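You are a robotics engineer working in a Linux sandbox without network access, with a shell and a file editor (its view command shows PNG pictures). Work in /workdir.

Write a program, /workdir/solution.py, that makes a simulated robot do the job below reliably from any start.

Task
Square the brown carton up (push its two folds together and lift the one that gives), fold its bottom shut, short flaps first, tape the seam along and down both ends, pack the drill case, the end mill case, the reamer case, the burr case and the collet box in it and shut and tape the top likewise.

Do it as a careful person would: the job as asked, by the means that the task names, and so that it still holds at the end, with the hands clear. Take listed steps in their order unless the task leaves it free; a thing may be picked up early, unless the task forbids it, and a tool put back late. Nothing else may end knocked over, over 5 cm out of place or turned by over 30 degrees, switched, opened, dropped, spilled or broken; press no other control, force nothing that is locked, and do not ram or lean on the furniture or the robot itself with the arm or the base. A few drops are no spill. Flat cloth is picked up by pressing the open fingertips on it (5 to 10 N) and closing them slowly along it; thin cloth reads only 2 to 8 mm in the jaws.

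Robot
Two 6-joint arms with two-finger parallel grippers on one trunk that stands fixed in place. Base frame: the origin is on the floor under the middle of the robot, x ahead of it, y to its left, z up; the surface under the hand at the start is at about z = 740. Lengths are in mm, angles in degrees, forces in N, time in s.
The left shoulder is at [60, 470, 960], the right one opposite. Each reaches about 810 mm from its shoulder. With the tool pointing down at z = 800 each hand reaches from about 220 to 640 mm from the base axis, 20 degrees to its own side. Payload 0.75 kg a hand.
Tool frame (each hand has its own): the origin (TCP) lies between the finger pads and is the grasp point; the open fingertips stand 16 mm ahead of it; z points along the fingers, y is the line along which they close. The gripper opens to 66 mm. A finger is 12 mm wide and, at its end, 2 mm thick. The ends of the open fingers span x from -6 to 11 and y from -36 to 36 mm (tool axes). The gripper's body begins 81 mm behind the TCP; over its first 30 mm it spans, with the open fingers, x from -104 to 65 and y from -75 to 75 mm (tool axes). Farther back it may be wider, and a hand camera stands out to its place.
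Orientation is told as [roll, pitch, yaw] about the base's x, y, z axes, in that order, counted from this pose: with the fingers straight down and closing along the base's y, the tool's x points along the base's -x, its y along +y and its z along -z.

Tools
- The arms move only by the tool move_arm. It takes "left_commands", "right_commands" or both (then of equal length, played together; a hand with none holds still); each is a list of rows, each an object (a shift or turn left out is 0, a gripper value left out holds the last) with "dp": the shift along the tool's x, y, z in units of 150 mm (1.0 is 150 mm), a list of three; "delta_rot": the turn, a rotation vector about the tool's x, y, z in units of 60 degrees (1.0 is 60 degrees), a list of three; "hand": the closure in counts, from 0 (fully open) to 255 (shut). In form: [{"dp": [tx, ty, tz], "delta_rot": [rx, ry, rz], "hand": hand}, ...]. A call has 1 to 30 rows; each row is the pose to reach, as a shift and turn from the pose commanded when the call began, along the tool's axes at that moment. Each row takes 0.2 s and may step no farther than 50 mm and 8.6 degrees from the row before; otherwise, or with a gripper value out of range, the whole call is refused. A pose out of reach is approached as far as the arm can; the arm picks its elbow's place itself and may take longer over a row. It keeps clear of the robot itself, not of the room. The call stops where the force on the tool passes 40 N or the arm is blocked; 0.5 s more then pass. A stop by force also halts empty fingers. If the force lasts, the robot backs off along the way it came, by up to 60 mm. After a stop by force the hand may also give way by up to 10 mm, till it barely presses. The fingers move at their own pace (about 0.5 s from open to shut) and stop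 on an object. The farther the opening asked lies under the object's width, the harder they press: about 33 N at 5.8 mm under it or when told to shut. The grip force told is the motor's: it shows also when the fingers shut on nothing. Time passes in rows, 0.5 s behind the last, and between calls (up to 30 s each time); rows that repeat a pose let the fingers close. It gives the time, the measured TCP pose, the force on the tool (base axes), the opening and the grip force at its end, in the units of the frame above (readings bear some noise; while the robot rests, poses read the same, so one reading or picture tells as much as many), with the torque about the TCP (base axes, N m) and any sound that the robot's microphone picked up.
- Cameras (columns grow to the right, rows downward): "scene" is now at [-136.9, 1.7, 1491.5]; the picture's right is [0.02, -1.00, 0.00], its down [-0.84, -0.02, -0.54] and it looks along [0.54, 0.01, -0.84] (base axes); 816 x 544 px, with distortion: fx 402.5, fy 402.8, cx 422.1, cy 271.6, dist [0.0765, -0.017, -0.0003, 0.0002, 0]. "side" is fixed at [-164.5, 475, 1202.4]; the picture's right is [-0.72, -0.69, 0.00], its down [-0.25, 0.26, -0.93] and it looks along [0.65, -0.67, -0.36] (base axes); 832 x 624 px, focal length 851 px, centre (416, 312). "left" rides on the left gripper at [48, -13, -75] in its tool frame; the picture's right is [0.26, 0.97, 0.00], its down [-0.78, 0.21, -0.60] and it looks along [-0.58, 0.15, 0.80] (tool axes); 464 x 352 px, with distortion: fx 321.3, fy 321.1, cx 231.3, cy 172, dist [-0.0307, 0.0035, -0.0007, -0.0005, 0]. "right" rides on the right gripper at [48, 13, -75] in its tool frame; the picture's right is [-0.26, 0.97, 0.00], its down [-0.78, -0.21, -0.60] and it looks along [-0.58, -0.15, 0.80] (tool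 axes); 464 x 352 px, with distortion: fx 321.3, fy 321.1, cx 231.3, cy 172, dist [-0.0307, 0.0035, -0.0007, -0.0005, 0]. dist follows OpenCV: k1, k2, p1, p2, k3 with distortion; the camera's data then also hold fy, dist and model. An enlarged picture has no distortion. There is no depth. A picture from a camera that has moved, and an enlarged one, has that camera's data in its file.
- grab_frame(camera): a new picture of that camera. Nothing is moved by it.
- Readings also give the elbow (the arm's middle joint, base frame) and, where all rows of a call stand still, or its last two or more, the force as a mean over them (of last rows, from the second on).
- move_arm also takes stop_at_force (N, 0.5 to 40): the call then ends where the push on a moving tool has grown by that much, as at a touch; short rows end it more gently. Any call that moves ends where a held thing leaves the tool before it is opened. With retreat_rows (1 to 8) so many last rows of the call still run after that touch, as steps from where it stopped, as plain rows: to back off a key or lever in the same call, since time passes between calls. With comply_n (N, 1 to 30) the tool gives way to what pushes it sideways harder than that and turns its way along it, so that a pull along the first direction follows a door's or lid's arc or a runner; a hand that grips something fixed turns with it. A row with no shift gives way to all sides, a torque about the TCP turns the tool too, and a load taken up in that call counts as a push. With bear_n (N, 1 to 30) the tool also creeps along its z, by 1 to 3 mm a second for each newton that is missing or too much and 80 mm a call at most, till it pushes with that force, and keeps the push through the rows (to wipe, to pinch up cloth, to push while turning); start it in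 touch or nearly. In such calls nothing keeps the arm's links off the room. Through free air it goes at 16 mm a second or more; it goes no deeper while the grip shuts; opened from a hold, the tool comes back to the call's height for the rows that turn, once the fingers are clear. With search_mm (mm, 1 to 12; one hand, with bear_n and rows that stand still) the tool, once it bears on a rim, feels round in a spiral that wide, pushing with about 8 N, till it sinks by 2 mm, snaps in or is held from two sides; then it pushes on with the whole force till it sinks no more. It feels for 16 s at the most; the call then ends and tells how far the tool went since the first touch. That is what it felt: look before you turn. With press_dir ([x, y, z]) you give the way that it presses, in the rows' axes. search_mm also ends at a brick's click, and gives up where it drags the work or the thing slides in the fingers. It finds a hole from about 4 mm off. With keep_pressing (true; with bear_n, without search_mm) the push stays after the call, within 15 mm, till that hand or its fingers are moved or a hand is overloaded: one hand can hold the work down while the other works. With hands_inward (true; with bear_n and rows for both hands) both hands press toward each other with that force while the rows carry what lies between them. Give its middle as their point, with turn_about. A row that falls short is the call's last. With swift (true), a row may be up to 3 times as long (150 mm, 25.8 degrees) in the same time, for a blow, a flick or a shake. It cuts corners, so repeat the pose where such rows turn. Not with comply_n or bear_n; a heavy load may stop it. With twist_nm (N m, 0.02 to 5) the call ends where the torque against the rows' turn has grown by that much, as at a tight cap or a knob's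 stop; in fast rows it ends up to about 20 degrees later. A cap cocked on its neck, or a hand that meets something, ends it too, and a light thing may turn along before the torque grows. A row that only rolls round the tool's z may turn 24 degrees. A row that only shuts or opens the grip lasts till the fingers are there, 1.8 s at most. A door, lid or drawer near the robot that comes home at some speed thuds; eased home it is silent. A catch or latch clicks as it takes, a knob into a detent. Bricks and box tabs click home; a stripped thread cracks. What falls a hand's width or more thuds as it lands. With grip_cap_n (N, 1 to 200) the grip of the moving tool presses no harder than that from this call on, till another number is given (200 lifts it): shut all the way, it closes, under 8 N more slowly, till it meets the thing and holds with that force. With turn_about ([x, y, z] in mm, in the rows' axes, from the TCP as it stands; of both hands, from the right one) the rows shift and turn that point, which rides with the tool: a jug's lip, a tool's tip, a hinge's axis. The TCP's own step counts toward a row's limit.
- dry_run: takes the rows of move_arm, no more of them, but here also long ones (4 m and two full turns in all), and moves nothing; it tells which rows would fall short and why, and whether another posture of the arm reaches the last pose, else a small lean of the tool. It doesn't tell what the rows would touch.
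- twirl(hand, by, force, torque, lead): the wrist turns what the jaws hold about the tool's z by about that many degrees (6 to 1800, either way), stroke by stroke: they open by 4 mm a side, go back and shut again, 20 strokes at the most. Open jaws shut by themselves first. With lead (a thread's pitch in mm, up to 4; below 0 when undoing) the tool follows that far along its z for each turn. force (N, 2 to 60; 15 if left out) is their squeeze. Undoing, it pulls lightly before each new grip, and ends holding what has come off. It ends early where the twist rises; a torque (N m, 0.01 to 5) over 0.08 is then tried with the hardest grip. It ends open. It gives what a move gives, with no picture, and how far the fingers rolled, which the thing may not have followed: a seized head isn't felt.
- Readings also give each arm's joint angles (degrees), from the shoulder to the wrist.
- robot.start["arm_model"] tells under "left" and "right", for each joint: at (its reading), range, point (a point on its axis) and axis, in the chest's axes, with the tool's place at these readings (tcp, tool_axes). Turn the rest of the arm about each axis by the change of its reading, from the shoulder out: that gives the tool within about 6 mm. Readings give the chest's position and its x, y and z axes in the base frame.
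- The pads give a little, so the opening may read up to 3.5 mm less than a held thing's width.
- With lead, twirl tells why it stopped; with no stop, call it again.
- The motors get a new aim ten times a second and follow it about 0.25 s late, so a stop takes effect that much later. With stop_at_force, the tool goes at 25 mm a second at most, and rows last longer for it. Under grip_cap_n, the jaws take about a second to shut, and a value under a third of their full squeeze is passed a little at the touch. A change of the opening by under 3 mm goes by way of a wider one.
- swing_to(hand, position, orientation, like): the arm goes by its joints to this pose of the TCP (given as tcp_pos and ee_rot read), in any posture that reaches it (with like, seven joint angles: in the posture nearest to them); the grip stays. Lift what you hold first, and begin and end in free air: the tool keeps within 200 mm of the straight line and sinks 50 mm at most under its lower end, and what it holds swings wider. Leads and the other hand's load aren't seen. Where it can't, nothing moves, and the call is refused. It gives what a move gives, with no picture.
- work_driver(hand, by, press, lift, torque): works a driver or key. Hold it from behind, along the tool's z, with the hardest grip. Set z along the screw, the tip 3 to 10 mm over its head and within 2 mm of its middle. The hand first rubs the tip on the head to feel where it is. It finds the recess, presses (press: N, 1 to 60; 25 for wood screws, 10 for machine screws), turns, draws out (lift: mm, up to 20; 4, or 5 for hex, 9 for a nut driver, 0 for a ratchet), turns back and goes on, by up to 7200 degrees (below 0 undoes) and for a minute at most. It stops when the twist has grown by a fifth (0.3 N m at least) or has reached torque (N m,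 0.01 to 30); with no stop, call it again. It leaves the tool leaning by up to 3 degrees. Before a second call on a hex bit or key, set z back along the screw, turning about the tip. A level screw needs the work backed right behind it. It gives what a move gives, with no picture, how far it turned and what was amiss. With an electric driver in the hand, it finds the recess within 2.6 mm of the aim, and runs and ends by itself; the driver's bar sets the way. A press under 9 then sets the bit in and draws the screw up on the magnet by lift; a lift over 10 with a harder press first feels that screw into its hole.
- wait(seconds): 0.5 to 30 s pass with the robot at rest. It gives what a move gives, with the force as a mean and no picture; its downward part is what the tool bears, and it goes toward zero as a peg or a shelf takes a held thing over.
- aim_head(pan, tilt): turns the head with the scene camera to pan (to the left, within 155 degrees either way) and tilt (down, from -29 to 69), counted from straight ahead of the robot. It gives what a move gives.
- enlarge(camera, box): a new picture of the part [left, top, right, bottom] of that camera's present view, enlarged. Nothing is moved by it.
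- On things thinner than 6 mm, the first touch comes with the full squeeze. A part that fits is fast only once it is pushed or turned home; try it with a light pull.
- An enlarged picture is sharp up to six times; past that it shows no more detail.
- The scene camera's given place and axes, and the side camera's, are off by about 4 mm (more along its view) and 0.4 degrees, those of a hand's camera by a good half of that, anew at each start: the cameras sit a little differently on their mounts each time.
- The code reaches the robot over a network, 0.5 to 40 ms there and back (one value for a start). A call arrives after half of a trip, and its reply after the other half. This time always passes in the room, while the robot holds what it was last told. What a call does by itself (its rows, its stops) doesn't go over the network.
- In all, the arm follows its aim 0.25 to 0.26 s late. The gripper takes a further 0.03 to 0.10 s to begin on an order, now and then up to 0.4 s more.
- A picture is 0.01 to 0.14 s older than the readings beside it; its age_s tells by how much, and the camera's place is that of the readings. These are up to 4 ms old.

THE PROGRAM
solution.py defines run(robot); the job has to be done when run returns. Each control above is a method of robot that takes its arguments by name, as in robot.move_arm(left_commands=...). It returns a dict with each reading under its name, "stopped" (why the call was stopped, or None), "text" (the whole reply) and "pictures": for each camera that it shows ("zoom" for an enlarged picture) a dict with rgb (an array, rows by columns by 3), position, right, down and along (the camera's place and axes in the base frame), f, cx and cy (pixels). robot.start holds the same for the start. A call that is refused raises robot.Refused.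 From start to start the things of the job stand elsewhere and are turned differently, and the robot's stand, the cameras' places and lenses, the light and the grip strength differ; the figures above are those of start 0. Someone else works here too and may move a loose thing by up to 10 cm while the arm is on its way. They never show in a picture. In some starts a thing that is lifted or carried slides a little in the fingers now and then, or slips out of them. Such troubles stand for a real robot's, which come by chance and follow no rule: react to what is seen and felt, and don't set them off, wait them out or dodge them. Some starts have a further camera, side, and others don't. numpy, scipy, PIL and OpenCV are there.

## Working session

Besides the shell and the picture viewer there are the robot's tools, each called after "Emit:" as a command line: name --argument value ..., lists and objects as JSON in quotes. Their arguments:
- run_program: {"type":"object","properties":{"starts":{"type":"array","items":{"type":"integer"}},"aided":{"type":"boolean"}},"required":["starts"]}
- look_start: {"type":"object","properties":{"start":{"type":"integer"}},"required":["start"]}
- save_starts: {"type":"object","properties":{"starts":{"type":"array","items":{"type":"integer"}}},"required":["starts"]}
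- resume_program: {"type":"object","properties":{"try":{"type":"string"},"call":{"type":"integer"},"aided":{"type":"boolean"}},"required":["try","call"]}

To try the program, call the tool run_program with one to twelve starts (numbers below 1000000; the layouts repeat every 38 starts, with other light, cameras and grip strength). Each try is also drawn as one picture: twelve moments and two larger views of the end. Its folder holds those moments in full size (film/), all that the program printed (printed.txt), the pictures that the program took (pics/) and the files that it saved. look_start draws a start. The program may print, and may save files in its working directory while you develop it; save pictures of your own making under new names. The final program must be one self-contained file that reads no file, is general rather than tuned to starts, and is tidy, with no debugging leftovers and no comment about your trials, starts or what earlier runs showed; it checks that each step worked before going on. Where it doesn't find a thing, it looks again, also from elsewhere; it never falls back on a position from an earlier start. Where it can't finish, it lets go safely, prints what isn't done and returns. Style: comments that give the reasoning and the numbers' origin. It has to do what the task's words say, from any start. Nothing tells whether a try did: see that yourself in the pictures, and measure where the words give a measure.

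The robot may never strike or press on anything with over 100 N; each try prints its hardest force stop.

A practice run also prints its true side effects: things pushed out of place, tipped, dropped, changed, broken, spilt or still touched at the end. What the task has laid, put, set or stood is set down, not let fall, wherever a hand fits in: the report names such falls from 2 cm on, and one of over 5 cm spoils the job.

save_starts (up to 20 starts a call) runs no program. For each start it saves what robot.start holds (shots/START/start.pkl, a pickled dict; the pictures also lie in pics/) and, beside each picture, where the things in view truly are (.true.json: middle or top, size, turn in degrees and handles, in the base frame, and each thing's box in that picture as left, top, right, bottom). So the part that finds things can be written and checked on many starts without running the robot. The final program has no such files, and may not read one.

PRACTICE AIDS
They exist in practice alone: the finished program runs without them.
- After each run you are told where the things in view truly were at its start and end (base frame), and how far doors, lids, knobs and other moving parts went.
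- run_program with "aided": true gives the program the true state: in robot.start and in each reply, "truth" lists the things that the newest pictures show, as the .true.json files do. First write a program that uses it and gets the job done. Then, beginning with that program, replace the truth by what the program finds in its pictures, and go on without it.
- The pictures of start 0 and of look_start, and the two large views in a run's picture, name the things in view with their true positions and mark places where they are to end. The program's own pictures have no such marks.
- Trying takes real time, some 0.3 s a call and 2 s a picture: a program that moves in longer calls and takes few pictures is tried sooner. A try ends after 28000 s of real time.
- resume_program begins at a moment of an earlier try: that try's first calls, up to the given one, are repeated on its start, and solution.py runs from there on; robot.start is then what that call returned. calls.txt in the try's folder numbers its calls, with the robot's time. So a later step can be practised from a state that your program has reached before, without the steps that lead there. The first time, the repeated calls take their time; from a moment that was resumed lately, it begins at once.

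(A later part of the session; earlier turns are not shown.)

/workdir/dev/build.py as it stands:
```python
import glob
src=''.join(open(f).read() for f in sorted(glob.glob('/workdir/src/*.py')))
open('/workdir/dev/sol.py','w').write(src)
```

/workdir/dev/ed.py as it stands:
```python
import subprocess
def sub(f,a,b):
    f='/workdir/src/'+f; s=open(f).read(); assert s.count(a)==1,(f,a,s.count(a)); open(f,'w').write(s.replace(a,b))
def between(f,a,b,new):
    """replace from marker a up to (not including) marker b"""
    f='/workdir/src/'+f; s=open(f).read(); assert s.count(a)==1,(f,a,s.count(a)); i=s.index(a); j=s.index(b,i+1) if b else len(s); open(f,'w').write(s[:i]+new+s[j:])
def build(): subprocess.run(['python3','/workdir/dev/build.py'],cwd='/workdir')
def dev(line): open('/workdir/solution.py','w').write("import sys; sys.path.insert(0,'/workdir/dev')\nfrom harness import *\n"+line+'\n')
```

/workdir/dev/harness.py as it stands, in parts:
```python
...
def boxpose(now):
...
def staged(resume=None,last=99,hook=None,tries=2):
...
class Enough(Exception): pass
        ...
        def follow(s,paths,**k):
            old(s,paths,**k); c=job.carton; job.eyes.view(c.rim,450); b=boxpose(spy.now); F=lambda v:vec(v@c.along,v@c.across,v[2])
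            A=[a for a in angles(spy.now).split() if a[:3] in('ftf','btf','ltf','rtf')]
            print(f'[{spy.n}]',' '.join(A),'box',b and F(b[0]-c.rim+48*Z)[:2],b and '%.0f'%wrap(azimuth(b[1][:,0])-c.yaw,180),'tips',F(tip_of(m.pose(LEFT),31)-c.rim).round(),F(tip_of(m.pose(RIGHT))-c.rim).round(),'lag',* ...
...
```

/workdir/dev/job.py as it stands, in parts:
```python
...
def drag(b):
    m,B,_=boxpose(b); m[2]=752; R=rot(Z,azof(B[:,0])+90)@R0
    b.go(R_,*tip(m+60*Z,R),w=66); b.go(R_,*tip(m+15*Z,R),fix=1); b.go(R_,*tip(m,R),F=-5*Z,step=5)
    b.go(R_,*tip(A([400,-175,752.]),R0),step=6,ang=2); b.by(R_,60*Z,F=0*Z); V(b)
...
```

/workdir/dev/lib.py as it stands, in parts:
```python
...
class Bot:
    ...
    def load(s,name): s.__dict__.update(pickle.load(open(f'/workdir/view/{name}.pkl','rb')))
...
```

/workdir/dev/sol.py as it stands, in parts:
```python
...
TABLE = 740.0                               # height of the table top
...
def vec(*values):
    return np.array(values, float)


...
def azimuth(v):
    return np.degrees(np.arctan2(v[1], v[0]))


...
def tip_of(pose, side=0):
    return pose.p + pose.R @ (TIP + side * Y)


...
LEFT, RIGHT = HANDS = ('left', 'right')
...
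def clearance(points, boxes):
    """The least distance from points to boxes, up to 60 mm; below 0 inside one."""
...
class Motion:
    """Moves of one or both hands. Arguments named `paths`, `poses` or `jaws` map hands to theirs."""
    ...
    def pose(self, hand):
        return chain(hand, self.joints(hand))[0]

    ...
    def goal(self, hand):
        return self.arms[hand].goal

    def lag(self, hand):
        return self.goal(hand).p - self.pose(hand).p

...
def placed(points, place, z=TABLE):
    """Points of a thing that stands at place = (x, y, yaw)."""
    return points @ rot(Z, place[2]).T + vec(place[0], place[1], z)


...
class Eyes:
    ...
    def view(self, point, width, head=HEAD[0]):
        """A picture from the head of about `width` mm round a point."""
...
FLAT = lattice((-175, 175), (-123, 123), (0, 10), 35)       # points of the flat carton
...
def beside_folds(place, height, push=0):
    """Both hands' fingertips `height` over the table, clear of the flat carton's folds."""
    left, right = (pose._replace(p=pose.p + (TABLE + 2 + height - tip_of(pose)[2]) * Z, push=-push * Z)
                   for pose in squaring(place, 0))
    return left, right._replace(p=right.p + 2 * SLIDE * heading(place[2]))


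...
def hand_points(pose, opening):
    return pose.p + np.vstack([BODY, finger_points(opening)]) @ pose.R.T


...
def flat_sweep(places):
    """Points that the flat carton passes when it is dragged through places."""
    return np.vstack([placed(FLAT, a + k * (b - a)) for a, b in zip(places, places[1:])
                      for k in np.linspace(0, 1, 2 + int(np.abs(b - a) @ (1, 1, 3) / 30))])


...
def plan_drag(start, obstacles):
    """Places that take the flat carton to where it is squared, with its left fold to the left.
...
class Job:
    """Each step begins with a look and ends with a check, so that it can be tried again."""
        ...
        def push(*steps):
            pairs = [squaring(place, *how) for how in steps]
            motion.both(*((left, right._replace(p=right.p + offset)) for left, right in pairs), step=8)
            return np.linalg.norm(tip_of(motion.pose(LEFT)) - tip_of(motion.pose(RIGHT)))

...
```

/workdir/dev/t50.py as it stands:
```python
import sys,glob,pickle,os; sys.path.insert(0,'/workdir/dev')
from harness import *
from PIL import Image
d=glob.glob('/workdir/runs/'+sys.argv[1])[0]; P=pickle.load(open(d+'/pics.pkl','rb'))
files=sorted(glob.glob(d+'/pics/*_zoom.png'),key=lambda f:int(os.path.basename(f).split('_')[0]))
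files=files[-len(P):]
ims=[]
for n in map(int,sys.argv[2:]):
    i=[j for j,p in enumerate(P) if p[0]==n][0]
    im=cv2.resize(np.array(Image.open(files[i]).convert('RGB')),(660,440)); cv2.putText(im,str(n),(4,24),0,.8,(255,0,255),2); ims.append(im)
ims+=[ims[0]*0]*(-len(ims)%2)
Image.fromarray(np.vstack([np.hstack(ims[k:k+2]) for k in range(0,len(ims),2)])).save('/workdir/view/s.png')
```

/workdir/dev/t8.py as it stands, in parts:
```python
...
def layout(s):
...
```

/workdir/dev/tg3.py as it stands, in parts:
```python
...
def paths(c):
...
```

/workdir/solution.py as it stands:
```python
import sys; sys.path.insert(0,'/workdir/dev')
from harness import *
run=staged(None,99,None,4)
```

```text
truly, at the start (base frame, mm): brown carton middle [495.0, -174.0, 742.0], turned -109.0 degrees; drill case middle [352.0, -23.0, 751.0], turned 94.0 degrees; brown carton inside top [455.0, -160.0, 818.0], turned -109.0 degrees; end mill case middle [338.0, 89.0, 752.0], turned 157.0 degrees; reamer case middle [495.0, 15.0, 753.0], turned 116.0 degrees; burr case middle [310.0, 193.0, 750.0], turned 17.0 degrees; collet box middle [612.0, 48.0, 764.0], turned 38.0 degrees; brown carton back bottom flap middle [365.0, -288.0, 751.0], turned to 0.0 degrees (shut 90.0, open 0.0); brown carton right bottom flap middle [361.0, -313.0, 744.0], turned to -0.0 degrees (shut 90.0, open 0.0); brown carton back wall middle [447.0, -316.0, 751.0], turned to 178.0 degrees (shut 90.0, open 0.0); brown carton front bottom flap middle [413.0, -146.0, 742.0], turned to 0.0 degrees (shut 90.0, open 0.0); brown carton left bottom flap middle [425.0, -124.0, 748.0], turned to 0.0 degrees (shut 90.0, open 0.0); brown carton left wall middle [503.0, -150.0, 748.0], turned to 2.0 degrees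 (shut 90.0, open 0.0); brown carton back top flap middle [529.0, -343.0, 751.0], turned to 0.0 degrees (shut 90.0, open 0.0); brown carton front top flap middle [577.0, -201.0, 742.0], turned to 0.0 degrees (shut 90.0, open 0.0); brown carton left top flap middle [581.0, -176.0, 748.0], turned to 0.0 degrees (shut 90.0, open 0.0)
truly, at the end (base frame, mm): brown carton middle [391.0, -166.0, 742.0], turned -77.0 degrees; drill case middle [404.0, 255.0, 751.0], turned -91.0 degrees; brown carton inside top [350.0, -175.0, 818.0], turned -77.0 degrees; end mill case middle [553.0, 259.0, 752.0], turned -90.0 degrees; reamer case middle [477.0, 259.0, 753.0], turned -90.0 degrees; burr case middle [310.0, 193.0, 750.0], turned 17.0 degrees; collet box middle [558.0, 166.0, 764.0], turned 90.0 degrees; brown carton right wall middle [431.0, -336.0, 744.0], turned to 2.0 degrees (shut 90.0, open 0.0); brown carton right bottom flap middle [351.0, -355.0, 744.0], turned to 0.1 degrees (shut 90.0, open 0.0); brown carton back wall middle [425.0, -312.0, 751.0], turned to 178.0 degrees (shut 90.0, open 0.0); blue tape gun middle [407.0, -537.0, 769.0], turned 17.0 degrees; brown carton left wall middle [386.0, -141.0, 748.0], turned to 2.0 degrees (shut 90.0, open 0.0); brown carton left top flap middle [466.0, -123.0, 748.0], turned to 0.0 degrees (shut 90.0, open 0.0); brown carton back bottom flap middle [341.0, -331.0, 751.0], turned to 0.0 degrees (shut 90.0, open 0.0); brown carton front top flap middle [475.0, -146.0, 742.0], turned to 0.1 degrees (shut 90.0, open 0.0); brown carton back top flap middle [510.0, -292.0, 751.0], turned to 0.0 degrees (shut 90.0, open 0.0)
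truly, parts that move: brown carton back bottom flap turns from 90 (shut) to 0 (open) degrees: 0 at the start, 0 to 0 on the way, 0 at the end; brown carton right bottom flap turns from 90 (shut) to 0 (open) degrees: -0 at the start, -0 to 0.1 on the way, 0.1 at the end; brown carton back wall turns from 90 (shut) to 0 (open) degrees: 178 at the start, 178 to 178 on the way, 178 at the end; brown carton front bottom flap turns from 90 (shut) to 0 (open) degrees: 0 at the start, 0 to 0.1 on the way, 0.1 at the end; brown carton left bottom flap turns from 90 (shut) to 0 (open) degrees: 0 at the start, 0 to 0 on the way, 0 at the end; brown carton left wall turns from 90 (shut) to 0 (open) degrees: 2 at the start, 2 to 2 on the way, 2 at the end; brown carton back top flap turns from 90 (shut) to 0 (open) degrees: 0 at the start, 0 to 0 on the way, 0 at the end; brown carton front top flap turns from 90 (shut) to 0 (open) degrees: 0 at the start, 0 to 0.1 on the way, 0.1 at the end

start 171: the program ran to its end; ended at 1256 s after 617 calls; force stops 0; side effects: none; picture: runs/117_start171/film.png
truly, at the start (base frame, mm): brown carton middle [500.0, -180.0, 742.0], turned -95.0 degrees; drill case middle [576.0, -22.0, 751.0], turned -174.0 degrees; brown carton inside top [458.0, -176.0, 818.0], turned -95.0 degrees; end mill case middle [355.0, 96.0, 752.0], turned -27.0 degrees; reamer case middle [633.0, 168.0, 753.0], turned 86.0 degrees; burr case middle [435.0, 183.0, 750.0], turned -170.0 degrees; collet box middle [559.0, 231.0, 764.0], turned 143.0 degrees; brown carton left bottom flap middle [420.0, -147.0, 748.0], turned to 0.0 degrees (shut 90.0, open 0.0); brown carton front bottom flap middle [414.0, -171.0, 742.0], turned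 to 0.0 degrees (shut 90.0, open 0.0); brown carton left wall middle [502.0, -155.0, 748.0], turned to 2.0 degrees (shut 90.0, open 0.0); brown carton back bottom flap middle [400.0, -321.0, 751.0], turned to 0.0 degrees (shut 90.0, open 0.0); brown carton right bottom flap middle [401.0, -346.0, 744.0], turned to -0.0 degrees (shut 90.0, open 0.0); brown carton back wall middle [486.0, -329.0, 751.0], turned to 178.0 degrees (shut 90.0, open 0.0); brown carton left top flap middle [584.0, -162.0, 748.0], turned to 0.0 degrees (shut 90.0, open 0.0); brown carton front top flap middle [586.0, -188.0, 742.0], turned to 0.0 degrees (shut 90.0, open 0.0); brown carton right wall middle [483.0, -354.0, 744.0], turned to 2.0 degrees (shut 90.0, open 0.0)
truly, at the end (base frame, mm): brown carton middle [448.0, -47.0, 790.0], turned -40.0 degrees; drill case middle [441.0, -141.0, 758.0], turned -132.0 degrees; brown carton inside top [398.0, -106.0, 748.0], turned -40.0 degrees; end mill case middle [362.0, -65.0, 759.0], turned 51.0 degrees; reamer case middle [404.0, -100.0, 756.0], turned -129.0 degrees; burr case middle [386.0, -126.0, 779.0], turned 51.0 degrees; collet box middle [430.0, -66.0, 793.0], turned -132.0 degrees; blue tape gun middle [454.0, -583.0, 769.0], turned 9.0 degrees; brown carton back top flap middle [373.0, -135.0, 838.0], turned to 90.1 degrees (shut 90.0, open 0.0); brown carton right top flap middle [447.0, -146.0, 834.0], turned to 90.0 degrees (shut 90.0, open 0.0); brown carton back wall middle [349.0, -165.0, 790.0], turned to 90.1 degrees (shut 90.0, open 0.0); brown carton right wall middle [476.0, -171.0, 790.0], turned to 89.9 degrees (shut 90.0, open 0.0)
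truly, parts that move: brown carton left bottom flap turns from 90 (shut) to 0 (open) degrees: 0 at the start, 0 to 163.5 on the way, 89.7 at the end; brown carton front bottom flap turns from 90 (shut) to 0 (open) degrees: 0 at the start, -0.5 to 90.6 on the way, 90 at the end; brown carton left wall turns from 90 (shut) to 0 (open) degrees: 2 at the start, 2 to 118.8 on the way, 89.9 at the end; brown carton back bottom flap turns from 90 (shut) to 0 (open) degrees: 0 at the start, -1.5 to 90.6 on the way, 90 at the end; brown carton right bottom flap turns from 90 (shut) to 0 (open) degrees: -0 at the start, -0 to 164 on the way, 89.7 at the end; brown carton back wall turns from 90 (shut) to 0 (open) degrees: 178 at the start, 61.2 to 178 on the way, 90.1 at the end; brown carton left top flap turns from 90 (shut) to 0 (open) degrees: 0 at the start, 0 to 145.2 on the way, 90 at the end; brown carton front top flap turns from 90 (shut) to 0 (open) degrees: 0 at the start, -122.7 to 90.3 on the way, 90.3 at the end

start 172: the program ran to its end; ended at 1215 s after 592 calls; force stops 0; side effects: none; picture: runs/117_start172/film.png
truly, at the start (base frame, mm): brown carton middle [437.0, -156.0, 742.0], turned -130.0 degrees; drill case middle [482.0, 215.0, 751.0], turned 62.0 degrees; brown carton inside top [405.0, -129.0, 818.0], turned -130.0 degrees; end mill case middle [334.0, 293.0, 752.0], turned 94.0 degrees; reamer case middle [476.0, 65.0, 753.0], turned -154.0 degrees; burr case middle [322.0, 144.0, 750.0], turned -131.0 degrees; collet box middle [603.0, 226.0, 764.0], turned 64.0 degrees; brown carton left bottom flap middle [390.0, -84.0, 748.0], turned to 0.0 degrees (shut 90.0, open 0.0); brown carton front bottom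 flap middle [371.0, -100.0, 742.0], turned to 0.0 degrees (shut 90.0, open 0.0); brown carton back bottom flap middle [274.0, -215.0, 751.0], turned to 0.0 degrees (shut 90.0, open 0.0); brown carton right bottom flap middle [261.0, -237.0, 744.0], turned to -0.0 degrees (shut 90.0, open 0.0); brown carton left wall middle [453.0, -137.0, 748.0], turned to 2.0 degrees (shut 90.0, open 0.0); brown carton back wall middle [340.0, -271.0, 751.0], turned to 178.0 degrees (shut 90.0, open 0.0); brown carton left top flap middle [516.0, -190.0, 748.0], turned to 0.0 degrees (shut 90.0, open 0.0); brown carton front top flap middle [503.0, -211.0, 742.0], turned to 0.0 degrees (shut 90.0, open 0.0); brown carton back top flap middle [406.0, -326.0, 751.0], turned to 0.0 degrees (shut 90.0, open 0.0)
truly, at the end (base frame, mm): brown carton middle [448.0, -37.0, 790.0], turned -39.0 degrees; drill case middle [446.0, -120.0, 758.0], turned 51.0 degrees; brown carton inside top [400.0, -97.0, 748.0], turned -39.0 degrees; end mill case middle [361.0, -60.0, 759.0], turned 51.0 degrees; reamer case middle [402.0, -91.0, 756.0], turned 52.0 degrees; burr case middle [384.0, -117.0, 779.0], turned 55.0 degrees; collet box middle [432.0, -58.0, 793.0], turned 142.0 degrees; blue tape gun middle [449.0, -518.0, 769.0], turned 14.0 degrees; brown carton back top flap middle [377.0, -128.0, 838.0], turned to 90.1 degrees (shut 90.0, open 0.0); brown carton right top flap middle [450.0, -137.0, 834.0], turned to 90.0 degrees (shut 90.0, open 0.0); brown carton back wall middle [353.0, -158.0, 790.0], turned to 90.6 degrees (shut 90.0, open 0.0); brown carton right wall middle [480.0, -161.0, 790.0], turned to 89.4 degrees (shut 90.0, open 0.0)
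truly, parts that move: brown carton left bottom flap turns from 90 (shut) to 0 (open) degrees: 0 at the start, 0 to 159.2 on the way, 89.7 at the end; brown carton front bottom flap turns from 90 (shut) to 0 (open) degrees: 0 at the start, -0.1 to 90.4 on the way, 90 at the end; brown carton back bottom flap turns from 90 (shut) to 0 (open) degrees: 0 at the start, -0.2 to 90.4 on the way, 90 at the end; brown carton right bottom flap turns from 90 (shut) to 0 (open) degrees: -0 at the start, -0 to 161.1 on the way, 89.7 at the end; brown carton left wall turns from 90 (shut) to 0 (open) degrees: 2 at the start, 2 to 97.3 on the way, 89.4 at the end; brown carton back wall turns from 90 (shut) to 0 (open) degrees: 178 at the start, 82.7 to 178 on the way, 90.6 at the end; brown carton left top flap turns from 90 (shut) to 0 (open) degrees: 0 at the start, 0 to 145.2 on the way, 90 at the end; brown carton front top flap turns from 90 (shut) to 0 (open) degrees: 0 at the start, -119.4 to 90.3 on the way, 90.3 at the end
```

```bash
cd /workdir/dev; cat > n.sh <<'EOF'
for d in ../runs/$1_start*; do echo "## $(basename $d) $(grep -A2 '3 stand it bottom' $d/log.txt | grep -o 'th [0-9.]*' | cut -c1-8) $(grep 'fold_long_flaps' $d/log.txt | grep -v ' at ' | awk '{printf "%s %s; ", $6,$NF}') $(grep '^==' $d/log.txt | tail -1 | cut -c1-50)"; grep -h "^Trying\|^Withdr\|  at \|ABOVE\|DRAWN\|gave False\|whole False\|thud\|Traceback\|Error" $d/log.txt | cut -c1-${2:-150}; done
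EOF
bash n.sh 117
```

```text
## 117_start157 th 88.0  == [251] FAILED t=510 cpu=74 heard 
  at clear_table:1983 > improve:1969 > carry:1908 > glide:437 > send:355
Trying to make room: stopped in row 2 (left hand): the held thing left the tool; the commanded pose is now the measured one.
  [140] ABOVE reamer case None
  at seal:2391 > set_straight:2468 > approach:1829 > begin:491
Trying to fold and tape its bottom: the left hand cannot work at [307. -28. 889.].
  at seal:2391 > set_straight:2468 > approach:1829 > begin:491
Trying to fold and tape its bottom: the left hand cannot work at [307. -28. 889.].
  at seal:2391 > set_straight:2468 > approach:1829 > begin:491
Trying to fold and tape its bottom: the left hand cannot work at [307. -28. 889.].
  at seal:2391 > set_straight:2468 > approach:1829 > begin:491
Trying to fold and tape its bottom: the left hand cannot work at [307. -28. 889.].
  at seal:2391 > set_straight:2468 > approach:1829 > begin:491
Trying to fold and tape its bottom: the left hand cannot work at [307. -28. 889.].
## 117_start161 th 88.5 -36.0 m21; -40.0 m19;  == [680] 12 fold and tape its top t=1404 cpu=124 h
  [450] ABOVE reamer case [560.1  81.6  89.1   0. ]
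## 117_start163 th 88.8 -33.0 m9; -39.0 m18;  == [575] 12 fold and tape its top t=1171 cpu=104 h
## 117_start164 th 91.0 -36.0 m18; -41.0 m19;  == [784] 12 fold and tape its top t=1543 cpu=142 h
  at clear_table:1983 > improve:1967 > f:101 > pick:1894 > check_held:1902
Trying to make room: the end mill case is not squarely in the jaws (0.1 mm).
  [669] strip whole False
  [716] strip whole False
## 117_start165 th 93.3 -36.0 m20; -39.0 m18;  == [611] 12 fold and tape its top t=1249 cpu=109 h
## 117_start166 th 89.3 -34.0 m16; -39.0 m18;  == [618] 12 fold and tape its top t=1248 cpu=108 h
## 117_start167 th 90.4 -34.0 m19; -40.0 m18;  == [659] 12 fold and tape its top t=1373 cpu=130 h
  at pack:2002 > f:101 > pick:1887 > move:382 > follow:379
Trying to pack the drill case: stopped in row 8 (right hand): the force on the tool passed its limit at 41 N (the readings are from after the stop); t
## 117_start168 th 89.2 -31.0 m10; -40.0 m18;  == [593] 12 fold and tape its top t=1197 cpu=112 h
## 117_start169 th 86.7 -37.0 m21; -41.0 m18;  == [655] 12 fold and tape its top t=1333 cpu=137 h
  at clear_table:1983 > improve:1967 > f:101 > pick:1890
Trying to make room: the fingers came down on something, not beside the drill case.
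  at seal:2398 > return_gun:2365 > carry_gun:2257 > glide:437 > send:355
Trying to fold and tape its top: stopped in row 1 (right hand): the held thing left the tool; the commanded pose is now the measured one.
## 117_start170   == [403] FAILED t=792 cpu=47 heard 
  [171] fold gave False 6.5
  [182] fold gave False 8
  [193] fold gave False 5
  at square_up:2094
Trying to square the carton up: the fold did not give.
  [223] fold gave False 6.5
  [234] fold gave False 8
  [245] fold gave False 5
  at square_up:2094
Trying to square the carton up: the fold did not give.
  [275] fold gave False 6.5
  [286] fold gave False 8
  [297] fold gave False 5
  at square_up:2094
Trying to square the carton up: the fold did not give.
  [327] fold gave False 6.5
  [338] fold gave False 8
  [349] fold gave False 5
  at square_up:2094
Trying to square the carton up: the fold did not give.
  [379] fold gave False 6.5
  [390] fold gave False 8
  [401] fold gave False 5
  at square_up:2094
Trying to square the carton up: the fold did not give.
## 117_start171 th 89.5 -36.0 m18; -40.0 m18;  == [617] 12 fold and tape its top t=1256 cpu=113 h
## 117_start172 th 87.8 -33.0 m19; -39.0 m18;  == [592] 12 fold and tape its top t=1215 cpu=109 h
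  at clear_table:1983 > improve:1967 > f:101 > pick:1894 > check_held:1902
Trying to make room: the burr case is not squarely in the jaws (0.0 mm).
```

```bash
cd /workdir/dev; grep -A40 "1 make room" ../runs/117_start157/log.txt | cut -c1-170 | head -18; grep -A40 "1 make room" ../runs/117_start170/log.txt | cut -c1-170 | grep -v "gave\|at sq\|Trying" | head -14; python3 - <<EOF
import pickle
from harness import *
for s in (157,170):
  P=pickle.load(open(f'../runs/117_start{s}/pics.pkl','rb'))
  for p in P:
    if (205<p[0]<236 if s==157 else 125<p[0]<260):
        b=boxpose(p[2]); print(s,p[0],b and (b[0],round(azimuth(b[1][:,0])),b[2]))
EOF
```

```text
== [165] 1 make room t=360 cpu=47 heard 
    [385.0, -185.0, 742.0] -90.0 0 
  [190] fold gave True 6.5
== [198] 2 square the carton up t=431 cpu=50 heard 
    [420.0, -93.0, 742.0] -90.0 0 bbf=0 btf=0 bw=105.8 rtf=-0 rw=74.2
    true [ 420.4 -113.3  815.9] yaw -89.9 up [ 1.  0. -0.] th 74.2 | seen [ 410.  -114.8  -90.9   13. ]
== [215] 3 stand it bottom up t=467 cpu=53 heard 
    [287.0, -161.0, 864.0] -74.0 90 bbf=0.2 bw=92 fbf=0.2 lbf=0 lw=88 rbf=0.7 rtf=-0 rw=88
    true [ 361.5 -142.6  863.9] yaw -74.3 up [ 0. -0. -1.] th 88.0 | seen [ 354.4 -145.1  105.1   -2.8  912.    -1.9   -0.3   -0.3    0.5]
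  at seal:2391 > set_straight:2468 > approach:1829 > begin:491
Trying to fold and tape its bottom: the left hand cannot work at [307. -28. 889.].
== [219] TROUBLE t=467 cpu=57 heard 
    [287.0, -161.0, 864.0] -74.0 90 bbf=0.2 bw=92 fbf=0.2 lbf=0 lw=88 rbf=0.7 rtf=-0 rw=88
    true [ 361.5 -142.6  863.9] yaw -74.3 up [ 0. -0. -1.] th 88.0 | seen [ 354.5 -145.2  105.1   -2.6  912.    -1.9   -0.3   -0.2    0.8]
  at seal:2391 > set_straight:2468 > approach:1829 > begin:491
Trying to fold and tape its bottom: the left hand cannot work at [307. -28. 889.].
== [227] TROUBLE t=480 cpu=61 heard 
    [287.0, -161.0, 864.0] -74.0 90 bbf=0.2 bw=92 fbf=0.2 lbf=0 rbf=0.7 rtf=-0 rw=88
== [131] 1 make room t=278 cpu=32 heard 
    [495.0, -174.0, 742.0] -109.0 0 bbf=0 btf=0 bw=178 rbf=-0
    true [ 471.3 -244.7  746.5] yaw -108.6 up [ 0.9 -0.3  0. ] th 2.0 | seen [ 471.5 -248.7 -108. ]
== [194] TROUBLE t=402 cpu=36 heard 
    [395.0, -171.0, 742.0] -81.0 0 bbf=0 btf=0 bw=178 ftf=0.1 lbf=0 ltf=0 lw=2 rbf=0.1
    true [ 407.4 -245.3  746.3] yaw -80.9 up [1.  0.2 0. ] th 2.0 | seen [ 407.7 -227.9  -87.5]
== [246] TROUBLE t=500 cpu=38 heard 
    [396.0, -172.0, 742.0] -82.0 0 bbf=0 btf=0 bw=178 ftf=0.1 lbf=0 ltf=0 lw=2 rbf=0.1
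    true [ 407.2 -246.3  746.3] yaw -81.7 up [1.  0.1 0. ] th 2.0 | seen [ 408.3 -230.1  -88.6]
== [298] TROUBLE t=597 cpu=41 heard 
    [392.0, -162.0, 742.0] -76.0 0 bbf=0 btf=0 bw=178 ftf=0.1 lbf=0 ltf=0 lw=2 rbf=0.1
    true [ 409.9 -235.   746.3] yaw -75.9 up [1.  0.2 0. ] th 2.0 | seen [ 409.8 -225.9  -84.6]
== [350] TROUBLE t=695 cpu=44 heard 
    [395.0, -165.0, 742.0] -77.0 0 bbf=0 btf=0 bw=178 ftf=0.1 lbf=0 ltf=0 lw=2 rbf=0.1
157 213 (array([ 361.5, -142.6,  863.9]), -74, 88.0)
157 214 (array([ 361.5, -142.6,  863.9]), -74, 88.0)
157 215 (array([ 361.5, -142.6,  863.9]), -74, 88.0)
157 216 (array([ 361.5, -142.6,  863.9]), -74, 88.0)
157 217 (array([ 361.5, -142.6,  863.9]), -74, 88.0)
157 218 (array([ 361.5, -142.6,  863.9]), -74, 88.0)
157 219 (array([ 361.5, -142.6,  863.9]), -74, 88.0)
157 224 (array([ 361.5, -142.6,  863.8]), -74, 88.0)
157 225 (array([ 361.5, -142.6,  863.8]), -74, 88.0)
157 226 (array([ 361.5, -142.6,  863.8]), -74, 88.0)
157 227 (array([ 361.5, -142.6,  863.8]), -74, 88.0)
157 232 (array([ 361.5, -142.6,  863.7]), -74, 88.0)
157 233 (array([ 361.5, -142.6,  863.7]), -74, 88.0)
157 234 (array([ 361.5, -142.6,  863.7]), -74, 88.0)
157 235 (array([ 361.5, -142.6,  863.7]), -74, 88.0)
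170 130 (array([ 471.3, -244.7,  746.5]), -109, 2.0)
170 131 (array([ 471.3, -244.7,  746.5]), -109, 2.0)
170 132 (array([ 471.3, -244.7,  746.5]), -109, 2.0)
170 133 (array([ 471.3, -244.7,  746.5]), -109, 2.0)
170 139 (array([ 471.3, -244.7,  746.3]), -109, 2.0)
170 146 (array([ 439.5, -239.6,  746.5]), -85, 2.0)
170 147 (array([ 439.5, -239.6,  746.5]), -85, 2.0)
170 149 (array([ 439.6, -239.6,  746.3]), -85, 2.0)
170 156 None
170 157 None
170 160 (array([ 407.3, -224.8,  746.3]), -88, 2.0)
170 194 (array([ 407.4, -245.3,  746.3]), -81, 2.0)
170 199 (array([ 407.3, -245.2,  746.5]), -81, 2.0)
170 200 (array([ 407.3, -245.2,  746.5]), -81, 2.0)
170 202 (array([ 407.4, -245.4,  746.3]), -81, 2.0)
170 209 None
170 210 None
170 212 (array([ 408. , -226.7,  746.3]), -89, 2.0)
170 246 (array([ 407.2, -246.3,  746.3]), -82, 2.0)
170 251 (array([ 407. , -246.2,  746.5]), -82, 2.0)
170 252 (array([ 407. , -246.2,  746.5]), -82, 2.0)
170 254 (array([ 407.2, -246.3,  746.3]), -82, 2.0)
```

```bash
cd /workdir/dev; python3 t50.py 117_start170 160 162 194 202 2>&1 | tail -1; cp ../view/s.png ../view/a.png; python3 t50.py 117_start157 199 204 213 215 2>&1 | tail -1; sed -n '198,213p' ../runs/117_start157/calls.txt | tr '\n' ';'; python3 - <<EOF
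import pickle
from harness import *
for s in (157,170):
  job=pickle.load(open(f'../runs/117_start{s}/ck1.pkl','rb'))[2]
  print(job.drag, job.gun, job.eyes.mounting,[job.motion.arms[h].zero for h in HANDS])
EOF
```

```text
IndexError: list index out of range
198 431.6 s enlarge;199 431.8 s enlarge;200 434.1 s move_arm;201 436.0 s swing_to;202 442.6 s move_arm;203 443.9 s move_arm;204 444.0 s enlarge;205 445.9 s move_arm;206 446.7 s move_arm;207 449.4 s move_arm;208 456.0 s move_arm;209 457.4 s move_arm;210 461.0 s move_arm;211 462.8 s move_arm;212 467.0 s move_arm;213 467.1 s enlarge;[array([ 374.7, -263.7,  -89.4]), array([ 387.4, -219.4,  -89.4]), array([ 387.4, -219.4,  -90. ]), array([ 400., -175.,  -90.])] [ 385.7 -585.8    9.6    0. ] [ -1.9  -0.5 -10.1  -0.6   0.6   0.3] [array([ 1.2, -0.1,  0.2, -1.6, -0. ,  4.3]), array([ 0.4, -0.1,  0.1, -2.3,  3.6, -1.8])]
[array([ 471.5, -248.7, -108. ]), array([ 435.7, -236.9, -108. ]), array([ 435.7, -236.9,  -90. ]), array([ 400., -225.,  -90.])] [ 390.4 -528.6   20.6    0. ] [ 1.3 -2.3 -5.5 -0.2  0.3  0.3] [array([ 0.3, -0.2, -0.2,  0.9, -1.5,  0.8]), array([-0.4, -0.2,  0.2, -0.2,  0.8,  2. ])]
```

View /workdir/view/a.png

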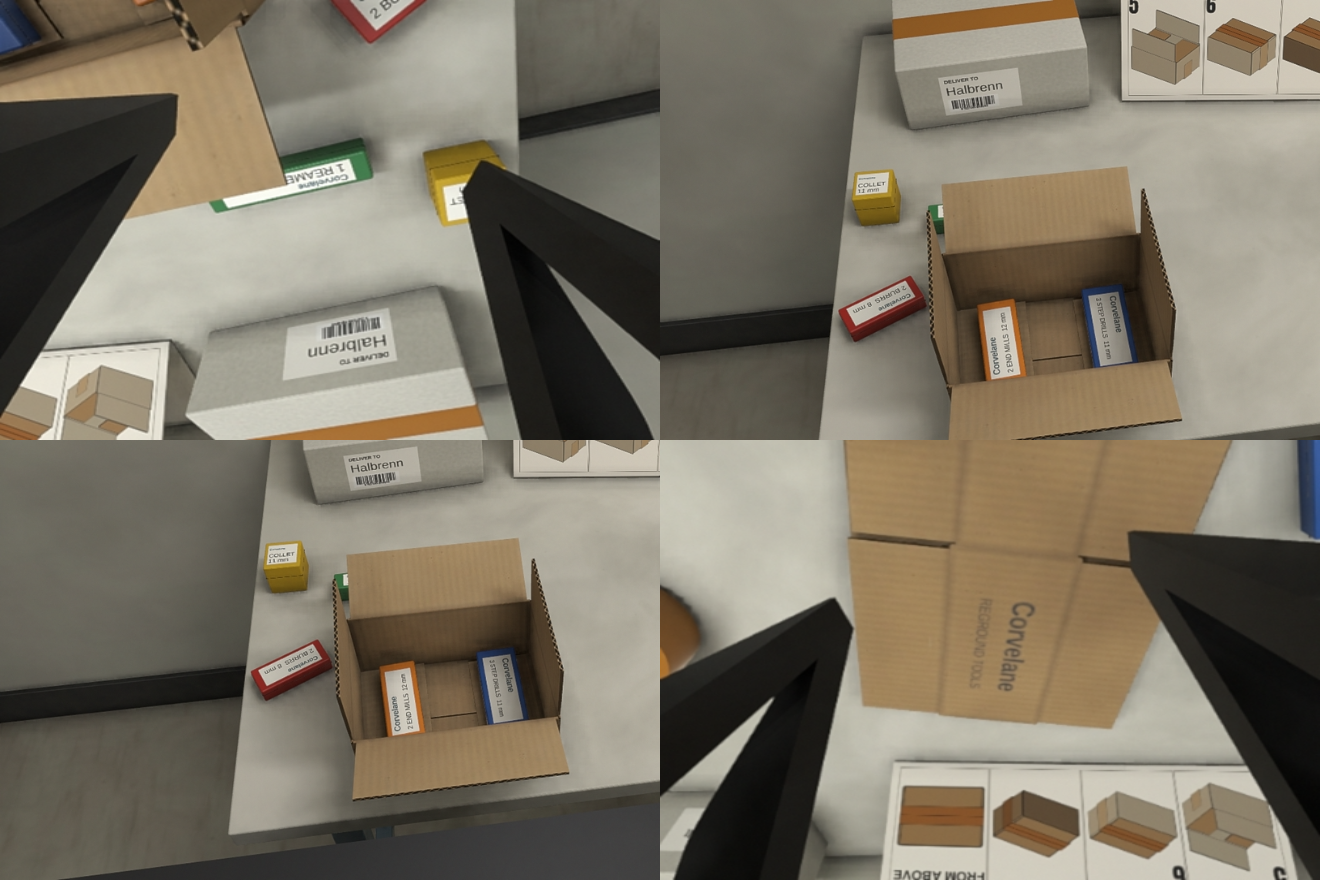

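```bash
cd /workdir/dev; cat >> harness.py <<'EOF'
def foldlog(spy,job):
    g=Job.start_fold
    def sf(self,place,*a):
        m=job.motion; follow=Motion.follow
        def f(s,paths,**k):
            for row in zip(*paths.values()):
                follow(s,{h:[p] for h,p in zip(paths,row)},**k); job.eyes.view(vec(*job.flat[:2],780),620); b=boxpose(spy.now)
                if np.linalg.norm(m.goal(RIGHT).push[:3])>15:
                    for h in HANDS: job.eyes.view(tip_of(m.pose(h)),200)
                L=lambda p:(p-b[0])@b[1] if b else p
                print(f'[{spy.n}] th',b and b[2],b and b[0],b and '%.0f'%azimuth(b[1][:,0]),'tips',*[np.r_[L(tip_of(m.pose(h)))[:2],tip_of(m.pose(h))[2]-TABLE] for h in HANDS],'lag',*[m.lag(h) for h in HANDS],'F',*[np.array(m.reading[h+'_ft_force']).round().astype(int) for h in HANDS],'%.0f'%np.linalg.norm(m.goal(RIGHT).push[:3]))
        Motion.follow=f
        try: return g(self,place,*a)
        finally: Motion.follow=follow
    Job.start_fold=sf
EOF
python3 - <<EOF
from ed import *
dev("run=staged('117_start170/ck1.pkl',2,foldlog,0)")
EOF
```

```text
(no output)
```

Emit:
resume_program --try "runs/117_start170" --call 131 --aided true

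```text
start 170: the program ran to its end; ended at 424 s after 163 calls; force stops 0; side effects: none; picture: runs/118_start170/film.png
truly, at the start (base frame, mm): brown carton middle [495.0, -174.0, 742.0], turned -109.0 degrees; drill case middle [352.0, -23.0, 751.0], turned 94.0 degrees; brown carton inside top [455.0, -160.0, 818.0], turned -109.0 degrees; end mill case middle [338.0, 89.0, 752.0], turned 157.0 degrees; reamer case middle [495.0, 15.0, 753.0], turned 116.0 degrees; burr case middle [310.0, 193.0, 750.0], turned 17.0 degrees; collet box middle [612.0, 48.0, 764.0], turned 38.0 degrees; brown carton back bottom flap middle [365.0, -288.0, 751.0], turned to 0.0 degrees (shut 90.0, open 0.0); brown carton right bottom flap middle [361.0, -313.0, 744.0], turned to -0.0 degrees (shut 90.0, open 0.0); brown carton back wall middle [447.0, -316.0, 751.0], turned to 178.0 degrees (shut 90.0, open 0.0); brown carton front bottom flap middle [413.0, -146.0, 742.0], turned to 0.0 degrees (shut 90.0, open 0.0); brown carton left bottom flap middle [425.0, -124.0, 748.0], turned to 0.0 degrees (shut 90.0, open 0.0); brown carton left wall middle [503.0, -150.0, 748.0], turned to 2.0 degrees (shut 90.0, open 0.0); brown carton back top flap middle [529.0, -343.0, 751.0], turned to 0.0 degrees (shut 90.0, open 0.0); brown carton front top flap middle [577.0, -201.0, 742.0], turned to 0.0 degrees (shut 90.0, open 0.0); brown carton left top flap middle [581.0, -176.0, 748.0], turned to 0.0 degrees (shut 90.0, open 0.0)
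truly, at the end (base frame, mm): brown carton middle [396.0, -169.0, 742.0], turned -83.0 degrees; drill case middle [404.0, 255.0, 751.0], turned -91.0 degrees; brown carton inside top [355.0, -174.0, 818.0], turned -83.0 degrees; end mill case middle [553.0, 259.0, 752.0], turned -90.0 degrees; reamer case middle [477.0, 259.0, 753.0], turned -90.0 degrees; burr case middle [310.0, 193.0, 750.0], turned 17.0 degrees; collet box middle [558.0, 166.0, 764.0], turned 90.0 degrees; brown carton right wall middle [418.0, -343.0, 744.0], turned to 2.0 degrees (shut 90.0, open 0.0); brown carton back wall middle [415.0, -318.0, 751.0], turned to 178.0 degrees (shut 90.0, open 0.0); blue tape gun middle [402.0, -537.0, 769.0], turned 18.0 degrees; brown carton right bottom flap middle [337.0, -353.0, 744.0], turned to 0.1 degrees (shut 90.0, open 0.0); brown carton left wall middle [393.0, -144.0, 748.0], turned to 2.0 degrees (shut 90.0, open 0.0); brown carton back bottom flap middle [330.0, -329.0, 751.0], turned to 0.0 degrees (shut 90.0, open 0.0); brown carton left top flap middle [475.0, -134.0, 748.0], turned to 0.0 degrees (shut 90.0, open 0.0); brown carton back top flap middle [501.0, -307.0, 751.0], turned to 0.0 degrees (shut 90.0, open 0.0); brown carton left bottom flap middle [311.0, -155.0, 748.0], turned to 0.0 degrees (shut 90.0, open 0.0)
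truly, parts that move: brown carton back bottom flap turns from 90 (shut) to 0 (open) degrees: 0 at the start, 0 to 0 on the way, 0 at the end; brown carton right bottom flap turns from 90 (shut) to 0 (open) degrees: -0 at the start, -0 to 0.1 on the way, 0.1 at the end; brown carton back wall turns from 90 (shut) to 0 (open) degrees: 178 at the start, 178 to 178 on the way, 178 at the end; brown carton front bottom flap turns from 90 (shut) to 0 (open) degrees: 0 at the start, 0 to 0.1 on the way, 0.1 at the end; brown carton left bottom flap turns from 90 (shut) to 0 (open) degrees: 0 at the start, 0 to 0 on the way, 0 at the end; brown carton left wall turns from 90 (shut) to 0 (open) degrees: 2 at the start, 2 to 2 on the way, 2 at the end; brown carton back top flap turns from 90 (shut) to 0 (open) degrees: 0 at the start, 0 to 0 on the way, 0 at the end; brown carton front top flap turns from 90 (shut) to 0 (open) degrees: 0 at the start, 0 to 0.1 on the way, 0.1 at the end
```

```bash
cd /workdir/dev; cat ../runs/118*/log.txt | tr -s ' ' | cut -c1-190 | head -34
```

```text
[162] th 2.0 [ 406. -225.5 746.3] -89 tips [-185.7 -2.2 21.6] [193.4 0.3 26.2] lag [ 1.2 -1.5 0.4] [ 1.7 1.6 -4.2] F [1 0 2] [1 0 2] 0
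[164] th 2.0 [ 406. -225.5 746.3] -89 tips [-186.7 -2.6 17.4] [192.3 2.9 20.7] lag [ 1.6 -2.5 4.6] [-0.7 0.5 1.3] F [-5 6 3] [1 0 2] 0
[166] th 2.0 [ 406. -225.5 746.3] -89 tips [-187.4 -3.1 0.6] [190.5 6.9 8.7] lag [ 2. -3.1 1.4] [-4.5 -1.4 -6.8] F [-10 13 11] [-11 2 28] 3
[168] th 2.0 [ 406. -225.5 746.3] -89 tips [-187.2 -3.5 1.1] [190.5 6.3 9.4] lag [ 2.3 -2.8 0.9] [-4. -1.4 -0.9] F [-10 15 15] [2 1 2] 0
[170] th 2.0 [ 406. -225.4 746.3] -89 tips [-187.1 -3.6 1.1] [189.2 3. 8.5] lag [ 2.3 -2.8 0.9] [-0.7 0.3 4.7] F [-9 13 12] [ 4 0 -4] 0
[172] th 2.0 [ 406. -225.4 746.3] -89 tips [-187.4 -3.8 0. ] [186.9 2.6 12.8] lag [ 2.5 -3.1 1.9] [-0.4 0.9 5.1] F [-8 11 11] [ 4 0 -4] 0
[174] th 2.0 [ 406. -225.4 746.3] -89 tips [-186.7 -3.2 0.7] [183.7 2.1 13.8] lag [ 1.9 -2.5 1.3] [0.1 0.8 5.6] F [-8 12 12] [ 4 0 -5] 0
[176] th 2.0 [ 406. -225.4 746.3] -89 tips [-186.7 -3.2 0.7] [167.5 2.7 13.8] lag [ 1.9 -2.5 0.3] [-0.7 1.7 5.6] F [-10 15 14] [ 5 0 -4] 0
[178] th 2.0 [ 406. -225.4 746.3] -89 tips [-181.7 -1.2 0.7] [155.5 -0.3 15.8] lag [0. 2.2 0.3] [ 2.4 -10.2 3.7] F [-1 7 7] [ 4 0 -4] 6
[182] th 2.0 [ 405.4 -243.7 746.6] -82 tips [-173.2 -17.2 5.7] [106. -19.3 18.6] lag [35.7 32.7 -4.4] [ 10.2 -39.3 1.1] F [-1 1 1] [ 0 0 -3] 20
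[186] th 2.0 [ 405.2 -246.4 746.5] -81 tips [-173. -16.4 5.8] [ 99.5 -24.5 21. ] lag [38.5 36.1 -4.5] [ 14. -41.8 4. ] F [-4 6 1] [ 1 1 -4] 22
[190] th 2.0 [ 405.2 -246.6 746.3] -81 tips [-173.8 -16.1 5.6] [ 99.7 -22.5 38.5] lag [38.7 35.7 -4.3] [ 11.9 -39.9 2. ] F [-3 5 1] [ 2 1 -3] 20
[192] th 2.0 [ 405.2 -246.6 746.3] -81 tips [-180.7 -8.7 0.6] [108.2 -17.6 62.7] lag [32.4 28.1 0.5] [ 5.9 -25.7 3. ] F [ 4 -9 0] [ 0 1 -4] 13
[194] th 2.0 [ 405.2 -246.6 746.3] -81 tips [-185.1 -6.2 0.5] [102.5 -12.2 97.8] lag [30.4 23.6 0.5] [ 1.1 -14.2 2.5] F [ 2 -9 1] [ 1 0 -5] 8
[196] th 2.0 [ 405.2 -246.7 746.3] -81 tips [-194. 12.3 0.8] [123.8 -14.6 53. ] lag [14.1 11.7 0.2] [ 0.9 -14.7 0.1] F [-3 5 4] [0 0 2] 8
[198] th 2.0 [ 405.2 -246.7 746.3] -81 tips [-195.6 14. 0.8] [134.1 -14.5 18.8] lag [12.7 10. 0.2] [-0.7 -9.6 0.7] F [-8 7 6] [ 2 -1 2] 4
[200] th 2.0 [ 405.2 -246.7 746.3] -81 tips [-195.7 13.6 0.6] [143.2 -14.3 17.2] lag [13.1 10. 0.4] [-2.2 -0.8 2.2] F [-8 5 6] [ 2 -1 2] 0
[202] th 2.0 [ 405.5 -248. 747.2] -81 tips [-203. 22.1 0.2] [167.1 -16.8 8.1] lag [6.6 2.5 9.8] [-3.7 -1.5 1.9] F [ 5 -8 -3] [-4 1 5] 0
[204] th 2.0 [ 405.5 -247.9 746.3] -81 tips [-205.3 25.6 12.2] [170. -15.7 18.6] lag [ 3.3 -0.1 9.7] [-4.9 1. 3.4] F [ 6 -8 -4] [ 4 0 -5] 0
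 [204] fold gave False 6.5
[206] th 2.0 [ 405.5 -247.9 746.3] -81 tips [-206.7 26.2 11.5] [170. -16.3 19.2] lag [ 2.9 -1.5 10.4] [-4.4 1.1 2.8] F [ 4 -5 -4] [ 3 0 -4] 0
[208] th 2.0 [ 405.5 -247.9 746.3] -81 tips [-206.2 28.3 18.4] [169.7 -18.8 21.7] lag [ 0.8 -1.4 3.6] [-2. 1.2 0.3] F [ 2 -3 -5] [ 4 -1 -5] 0
[210] th 2.0 [ 405.6 -248.2 747.2] -81 tips [-204.1 29.8 7.3] [169.3 -19. 8. ] lag [-0.7 0.4 -5.3] [-2. 1.3 -6. ] F [-2 4 2] [-8 -4 22] 3
[212] th 2.0 [ 405.8 -248.4 746.9] -81 tips [-205.1 28.7 7.3] [169.2 -20.4 9.1] lag [-1.6 -0.2 -5.3] [0.6 1.7 0.9] F [-3 2 2] [ 3 0 -5] 0
[214] th 2.0 [ 405.7 -248. 746.3] -81 tips [-204.8 28.5 7.3] [165.8 -21.4 14.2] lag [-1.6 -0.2 -5.3] [2.4 0.9 1.3] F [-3 3 1] [ 4 0 -6] 0
[216] th 2.0 [ 405.7 -248. 746.3] -81 tips [-204.8 28.5 7.3] [163.1 -23.2 15.5] lag [-1.6 -0.2 -5.3] [4.4 1.5 1.3] F [-2 2 2] [ 5 0 -4] 0
[218] th 2.0 [ 405.7 -248. 746.3] -81 tips [-205.2 28.3 6.2] [158.1 -23. 15.7] lag [-1.4 -0.5 -4.2] [ 4.9 -0.4 1.4] F [-2 2 2] [ 5 -1 -3] 0
[220] th 2.0 [ 405.7 -248. 746.3] -81 tips [-205.3 28.2 4.7] [140.5 -19.9 16.6] lag [-1.3 -0.6 -3.7] [ 3.9 -1.2 0.5] F [-6 6 3] [ 5 0 -4] 0
[222] th 2.0 [ 405.7 -248. 746.3] -81 tips [-196.5 17.8 6.8] [130.1 -21.4 17.4] lag [ 7.6 9.4 -5.7] [ 6.9 -11.2 -0.2] F [-2 2 1] [ 4 0 -5] 6
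[226] th 2.0 [ 405.7 -248. 746.3] -81 tips [-174.4 -12. 14.2] [102.5 -23.9 20. ] lag [ 33.3 35.5 -12.8] [ 13.2 -37.9 -2.6] F [0 1 1] [ 2 0 -2] 20
[230] th 2.0 [ 405.7 -248. 746.3] -81 tips [-171.3 -15.5 15.3] [ 97.5 -26.7 23.1] lag [ 36.3 39. -13.9] [ 16.5 -42.1 -0.4] F [-3 3 -1] [ 4 0 -5] 22
[234] th 2.0 [ 405.7 -248. 746.3] -81 tips [-171.1 -14.4 16.2] [ 97.3 -27.3 38.1] lag [ 35.2 38.9 -14.7] [ 17. -40.3 0.2] F [ 3 -5 0] [ 2 1 -4] 20
[236] th 2.0 [ 405.7 -248. 746.3] -81 tips [-188.9 4. 5. ] [107.5 -21.6 62.9] lag [19.8 19.2 -3.8] [ 10. -24.5 0.5] F [ 6 -8 -5] [ 0 0 -4] 13
[238] th 2.0 [ 405.7 -248. 746.3] -81 tips [-195.1 9.7 1.1] [ 99.2 -17.1 97.1] lag [15.1 12.3 -0. ] [ 6.4 -15.4 1. ] F [ 4 -7 -4] [ 0 1 -4] 8
```

```bash
cd /workdir/dev; python3 t50.py 118_start170 166 176; cat > t64.py <<'EOF'
from harness import *
seen=set()
for d in sorted(glob.glob('../runs/1[01]*_start*/ck0.pkl'))[::-1]:
    s=int(d.split('start')[1].split('/')[0])
    if s%38 in seen: continue
    try: job=pickle.load(open(d,'rb'))[2]
    except Exception: continue
    seen.add(s%38); ob=job.layout.fixed; D=plan_drag(job.flat,ob); end=D[-1]
    print(s,s%38,job.drag[-1][:2],end[:2],'hand %.0f flat %.0f sweep %.0f start %.0f'%(clearance(hand_points(beside_folds(end,0)[1],0),ob),clearance(placed(FLAT,end),ob),clearance(flat_sweep(D),ob),clearance(placed(FLAT,D[0]),ob)))
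EOF
python3 t64.py
```

```text
172 20 [ 380. -250.] [ 380. -250.] hand 9 flat 22 sweep -6 start -6
171 19 [ 380. -200.] [ 380. -200.] hand 28 flat 60 sweep 58 start 58
170 18 [ 400. -225.] [ 400. -225.] hand -7 flat 20 sweep -10 start -10
169 17 [ 380. -250.] [ 380. -250.] hand 18 flat 60 sweep 18 start 18
168 16 [ 400. -250.] [ 400. -250.] hand 1 flat 42 sweep -3 start -3
167 15 [ 400. -250.] [ 400. -250.] hand 27 flat 60 sweep 1 start 1
166 14 [ 400. -250.] [ 400. -250.] hand 26 flat 60 sweep 42 start 42
165 13 [ 400. -125.] [ 400. -125.] hand 35 flat 60 sweep 38 start 38
164 12 [ 400. -250.] [ 400. -250.] hand 60 flat 60 sweep 32 start 32
163 11 [ 400. -150.] [ 400. -150.] hand 28 flat 60 sweep 38 start 38
161 9 [ 400. -250.] [ 400. -250.] hand 60 flat 60 sweep 26 start 56
157 5 [ 400. -175.] [ 400. -175.] hand 42 flat 60 sweep 60 start 60
162 10 [ 380. -200.] [ 380. -200.] hand 31 flat 60 sweep 33 start 33
160 8 [ 400. -250.] [ 400. -250.] hand 9 flat 60 sweep 8 start 8
159 7 [ 400. -250.] [ 400. -250.] hand 29 flat 25 sweep 25 start 35
158 6 [ 380. -250.] [ 380. -250.] hand -15 flat -10 sweep -19 start -19
156 4 [ 400. -250.] [ 400. -250.] hand 20 flat 60 sweep 18 start 18
155 3 [ 380. -125.] [ 380. -125.] hand 13 flat 38 sweep 13 start 13
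154 2 [ 400. -175.] [ 400. -175.] hand 10 flat 25 sweep 5 start 5
153 1 [ 400. -250.] [ 400. -250.] hand -1 flat -6 sweep -10 start -10
152 0 [ 400. -250.] [ 400. -250.] hand 36 flat 60 sweep 21 start 21
151 37 [ 400. -250.] [ 400. -250.] hand 60 flat 60 sweep 48 start 48
142 28 [ 400. -250.] [ 400. -250.] hand 60 flat 60 sweep -17 start -17
141 27 [ 400. -175.] [ 400. -175.] hand 41 flat 60 sweep 31 start 31
140 26 [ 400. -150.] [ 400. -150.] hand 26 flat 60 sweep 49 start 49
139 25 [ 400. -250.] [ 400. -250.] hand 60 flat 60 sweep 54 start 60
138 24 [ 400. -175.] [ 400. -175.] hand 43 flat 60 sweep 56 start 60
137 23 [ 400. -250.] [ 400. -250.] hand 60 flat 60 sweep 28 start 28
136 22 [ 380. -125.] [ 380. -125.] hand 26 flat 60 sweep 30 start 30
135 21 [ 400. -200.] [ 400. -200.] hand 26 flat 60 sweep 23 start 23
112 36 [ 400. -250.] [ 400. -250.] hand 35 flat 60 sweep 35 start 35
111 35 [ 380. -200.] [ 380. -200.] hand 40 flat 60 sweep 26 start 27
110 34 [ 400. -150.] [ 400. -150.] hand 43 flat 60 sweep 30 start 30
109 33 [ 380. -225.] [ 380. -225.] hand 28 flat 43 sweep 23 start 23
108 32 [ 400. -250.] [ 400. -250.] hand 52 flat 60 sweep 5 start 5
107 31 [ 400. -250.] [ 400. -250.] hand 60 flat 60 sweep 37 start 37
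105 29 [ 400. -250.] [ 400. -250.] hand 51 flat 60 sweep 32 start 42
106 30 [ 400. -200.] [ 400. -200.] hand 16 flat 37 sweep 16 start 27
```

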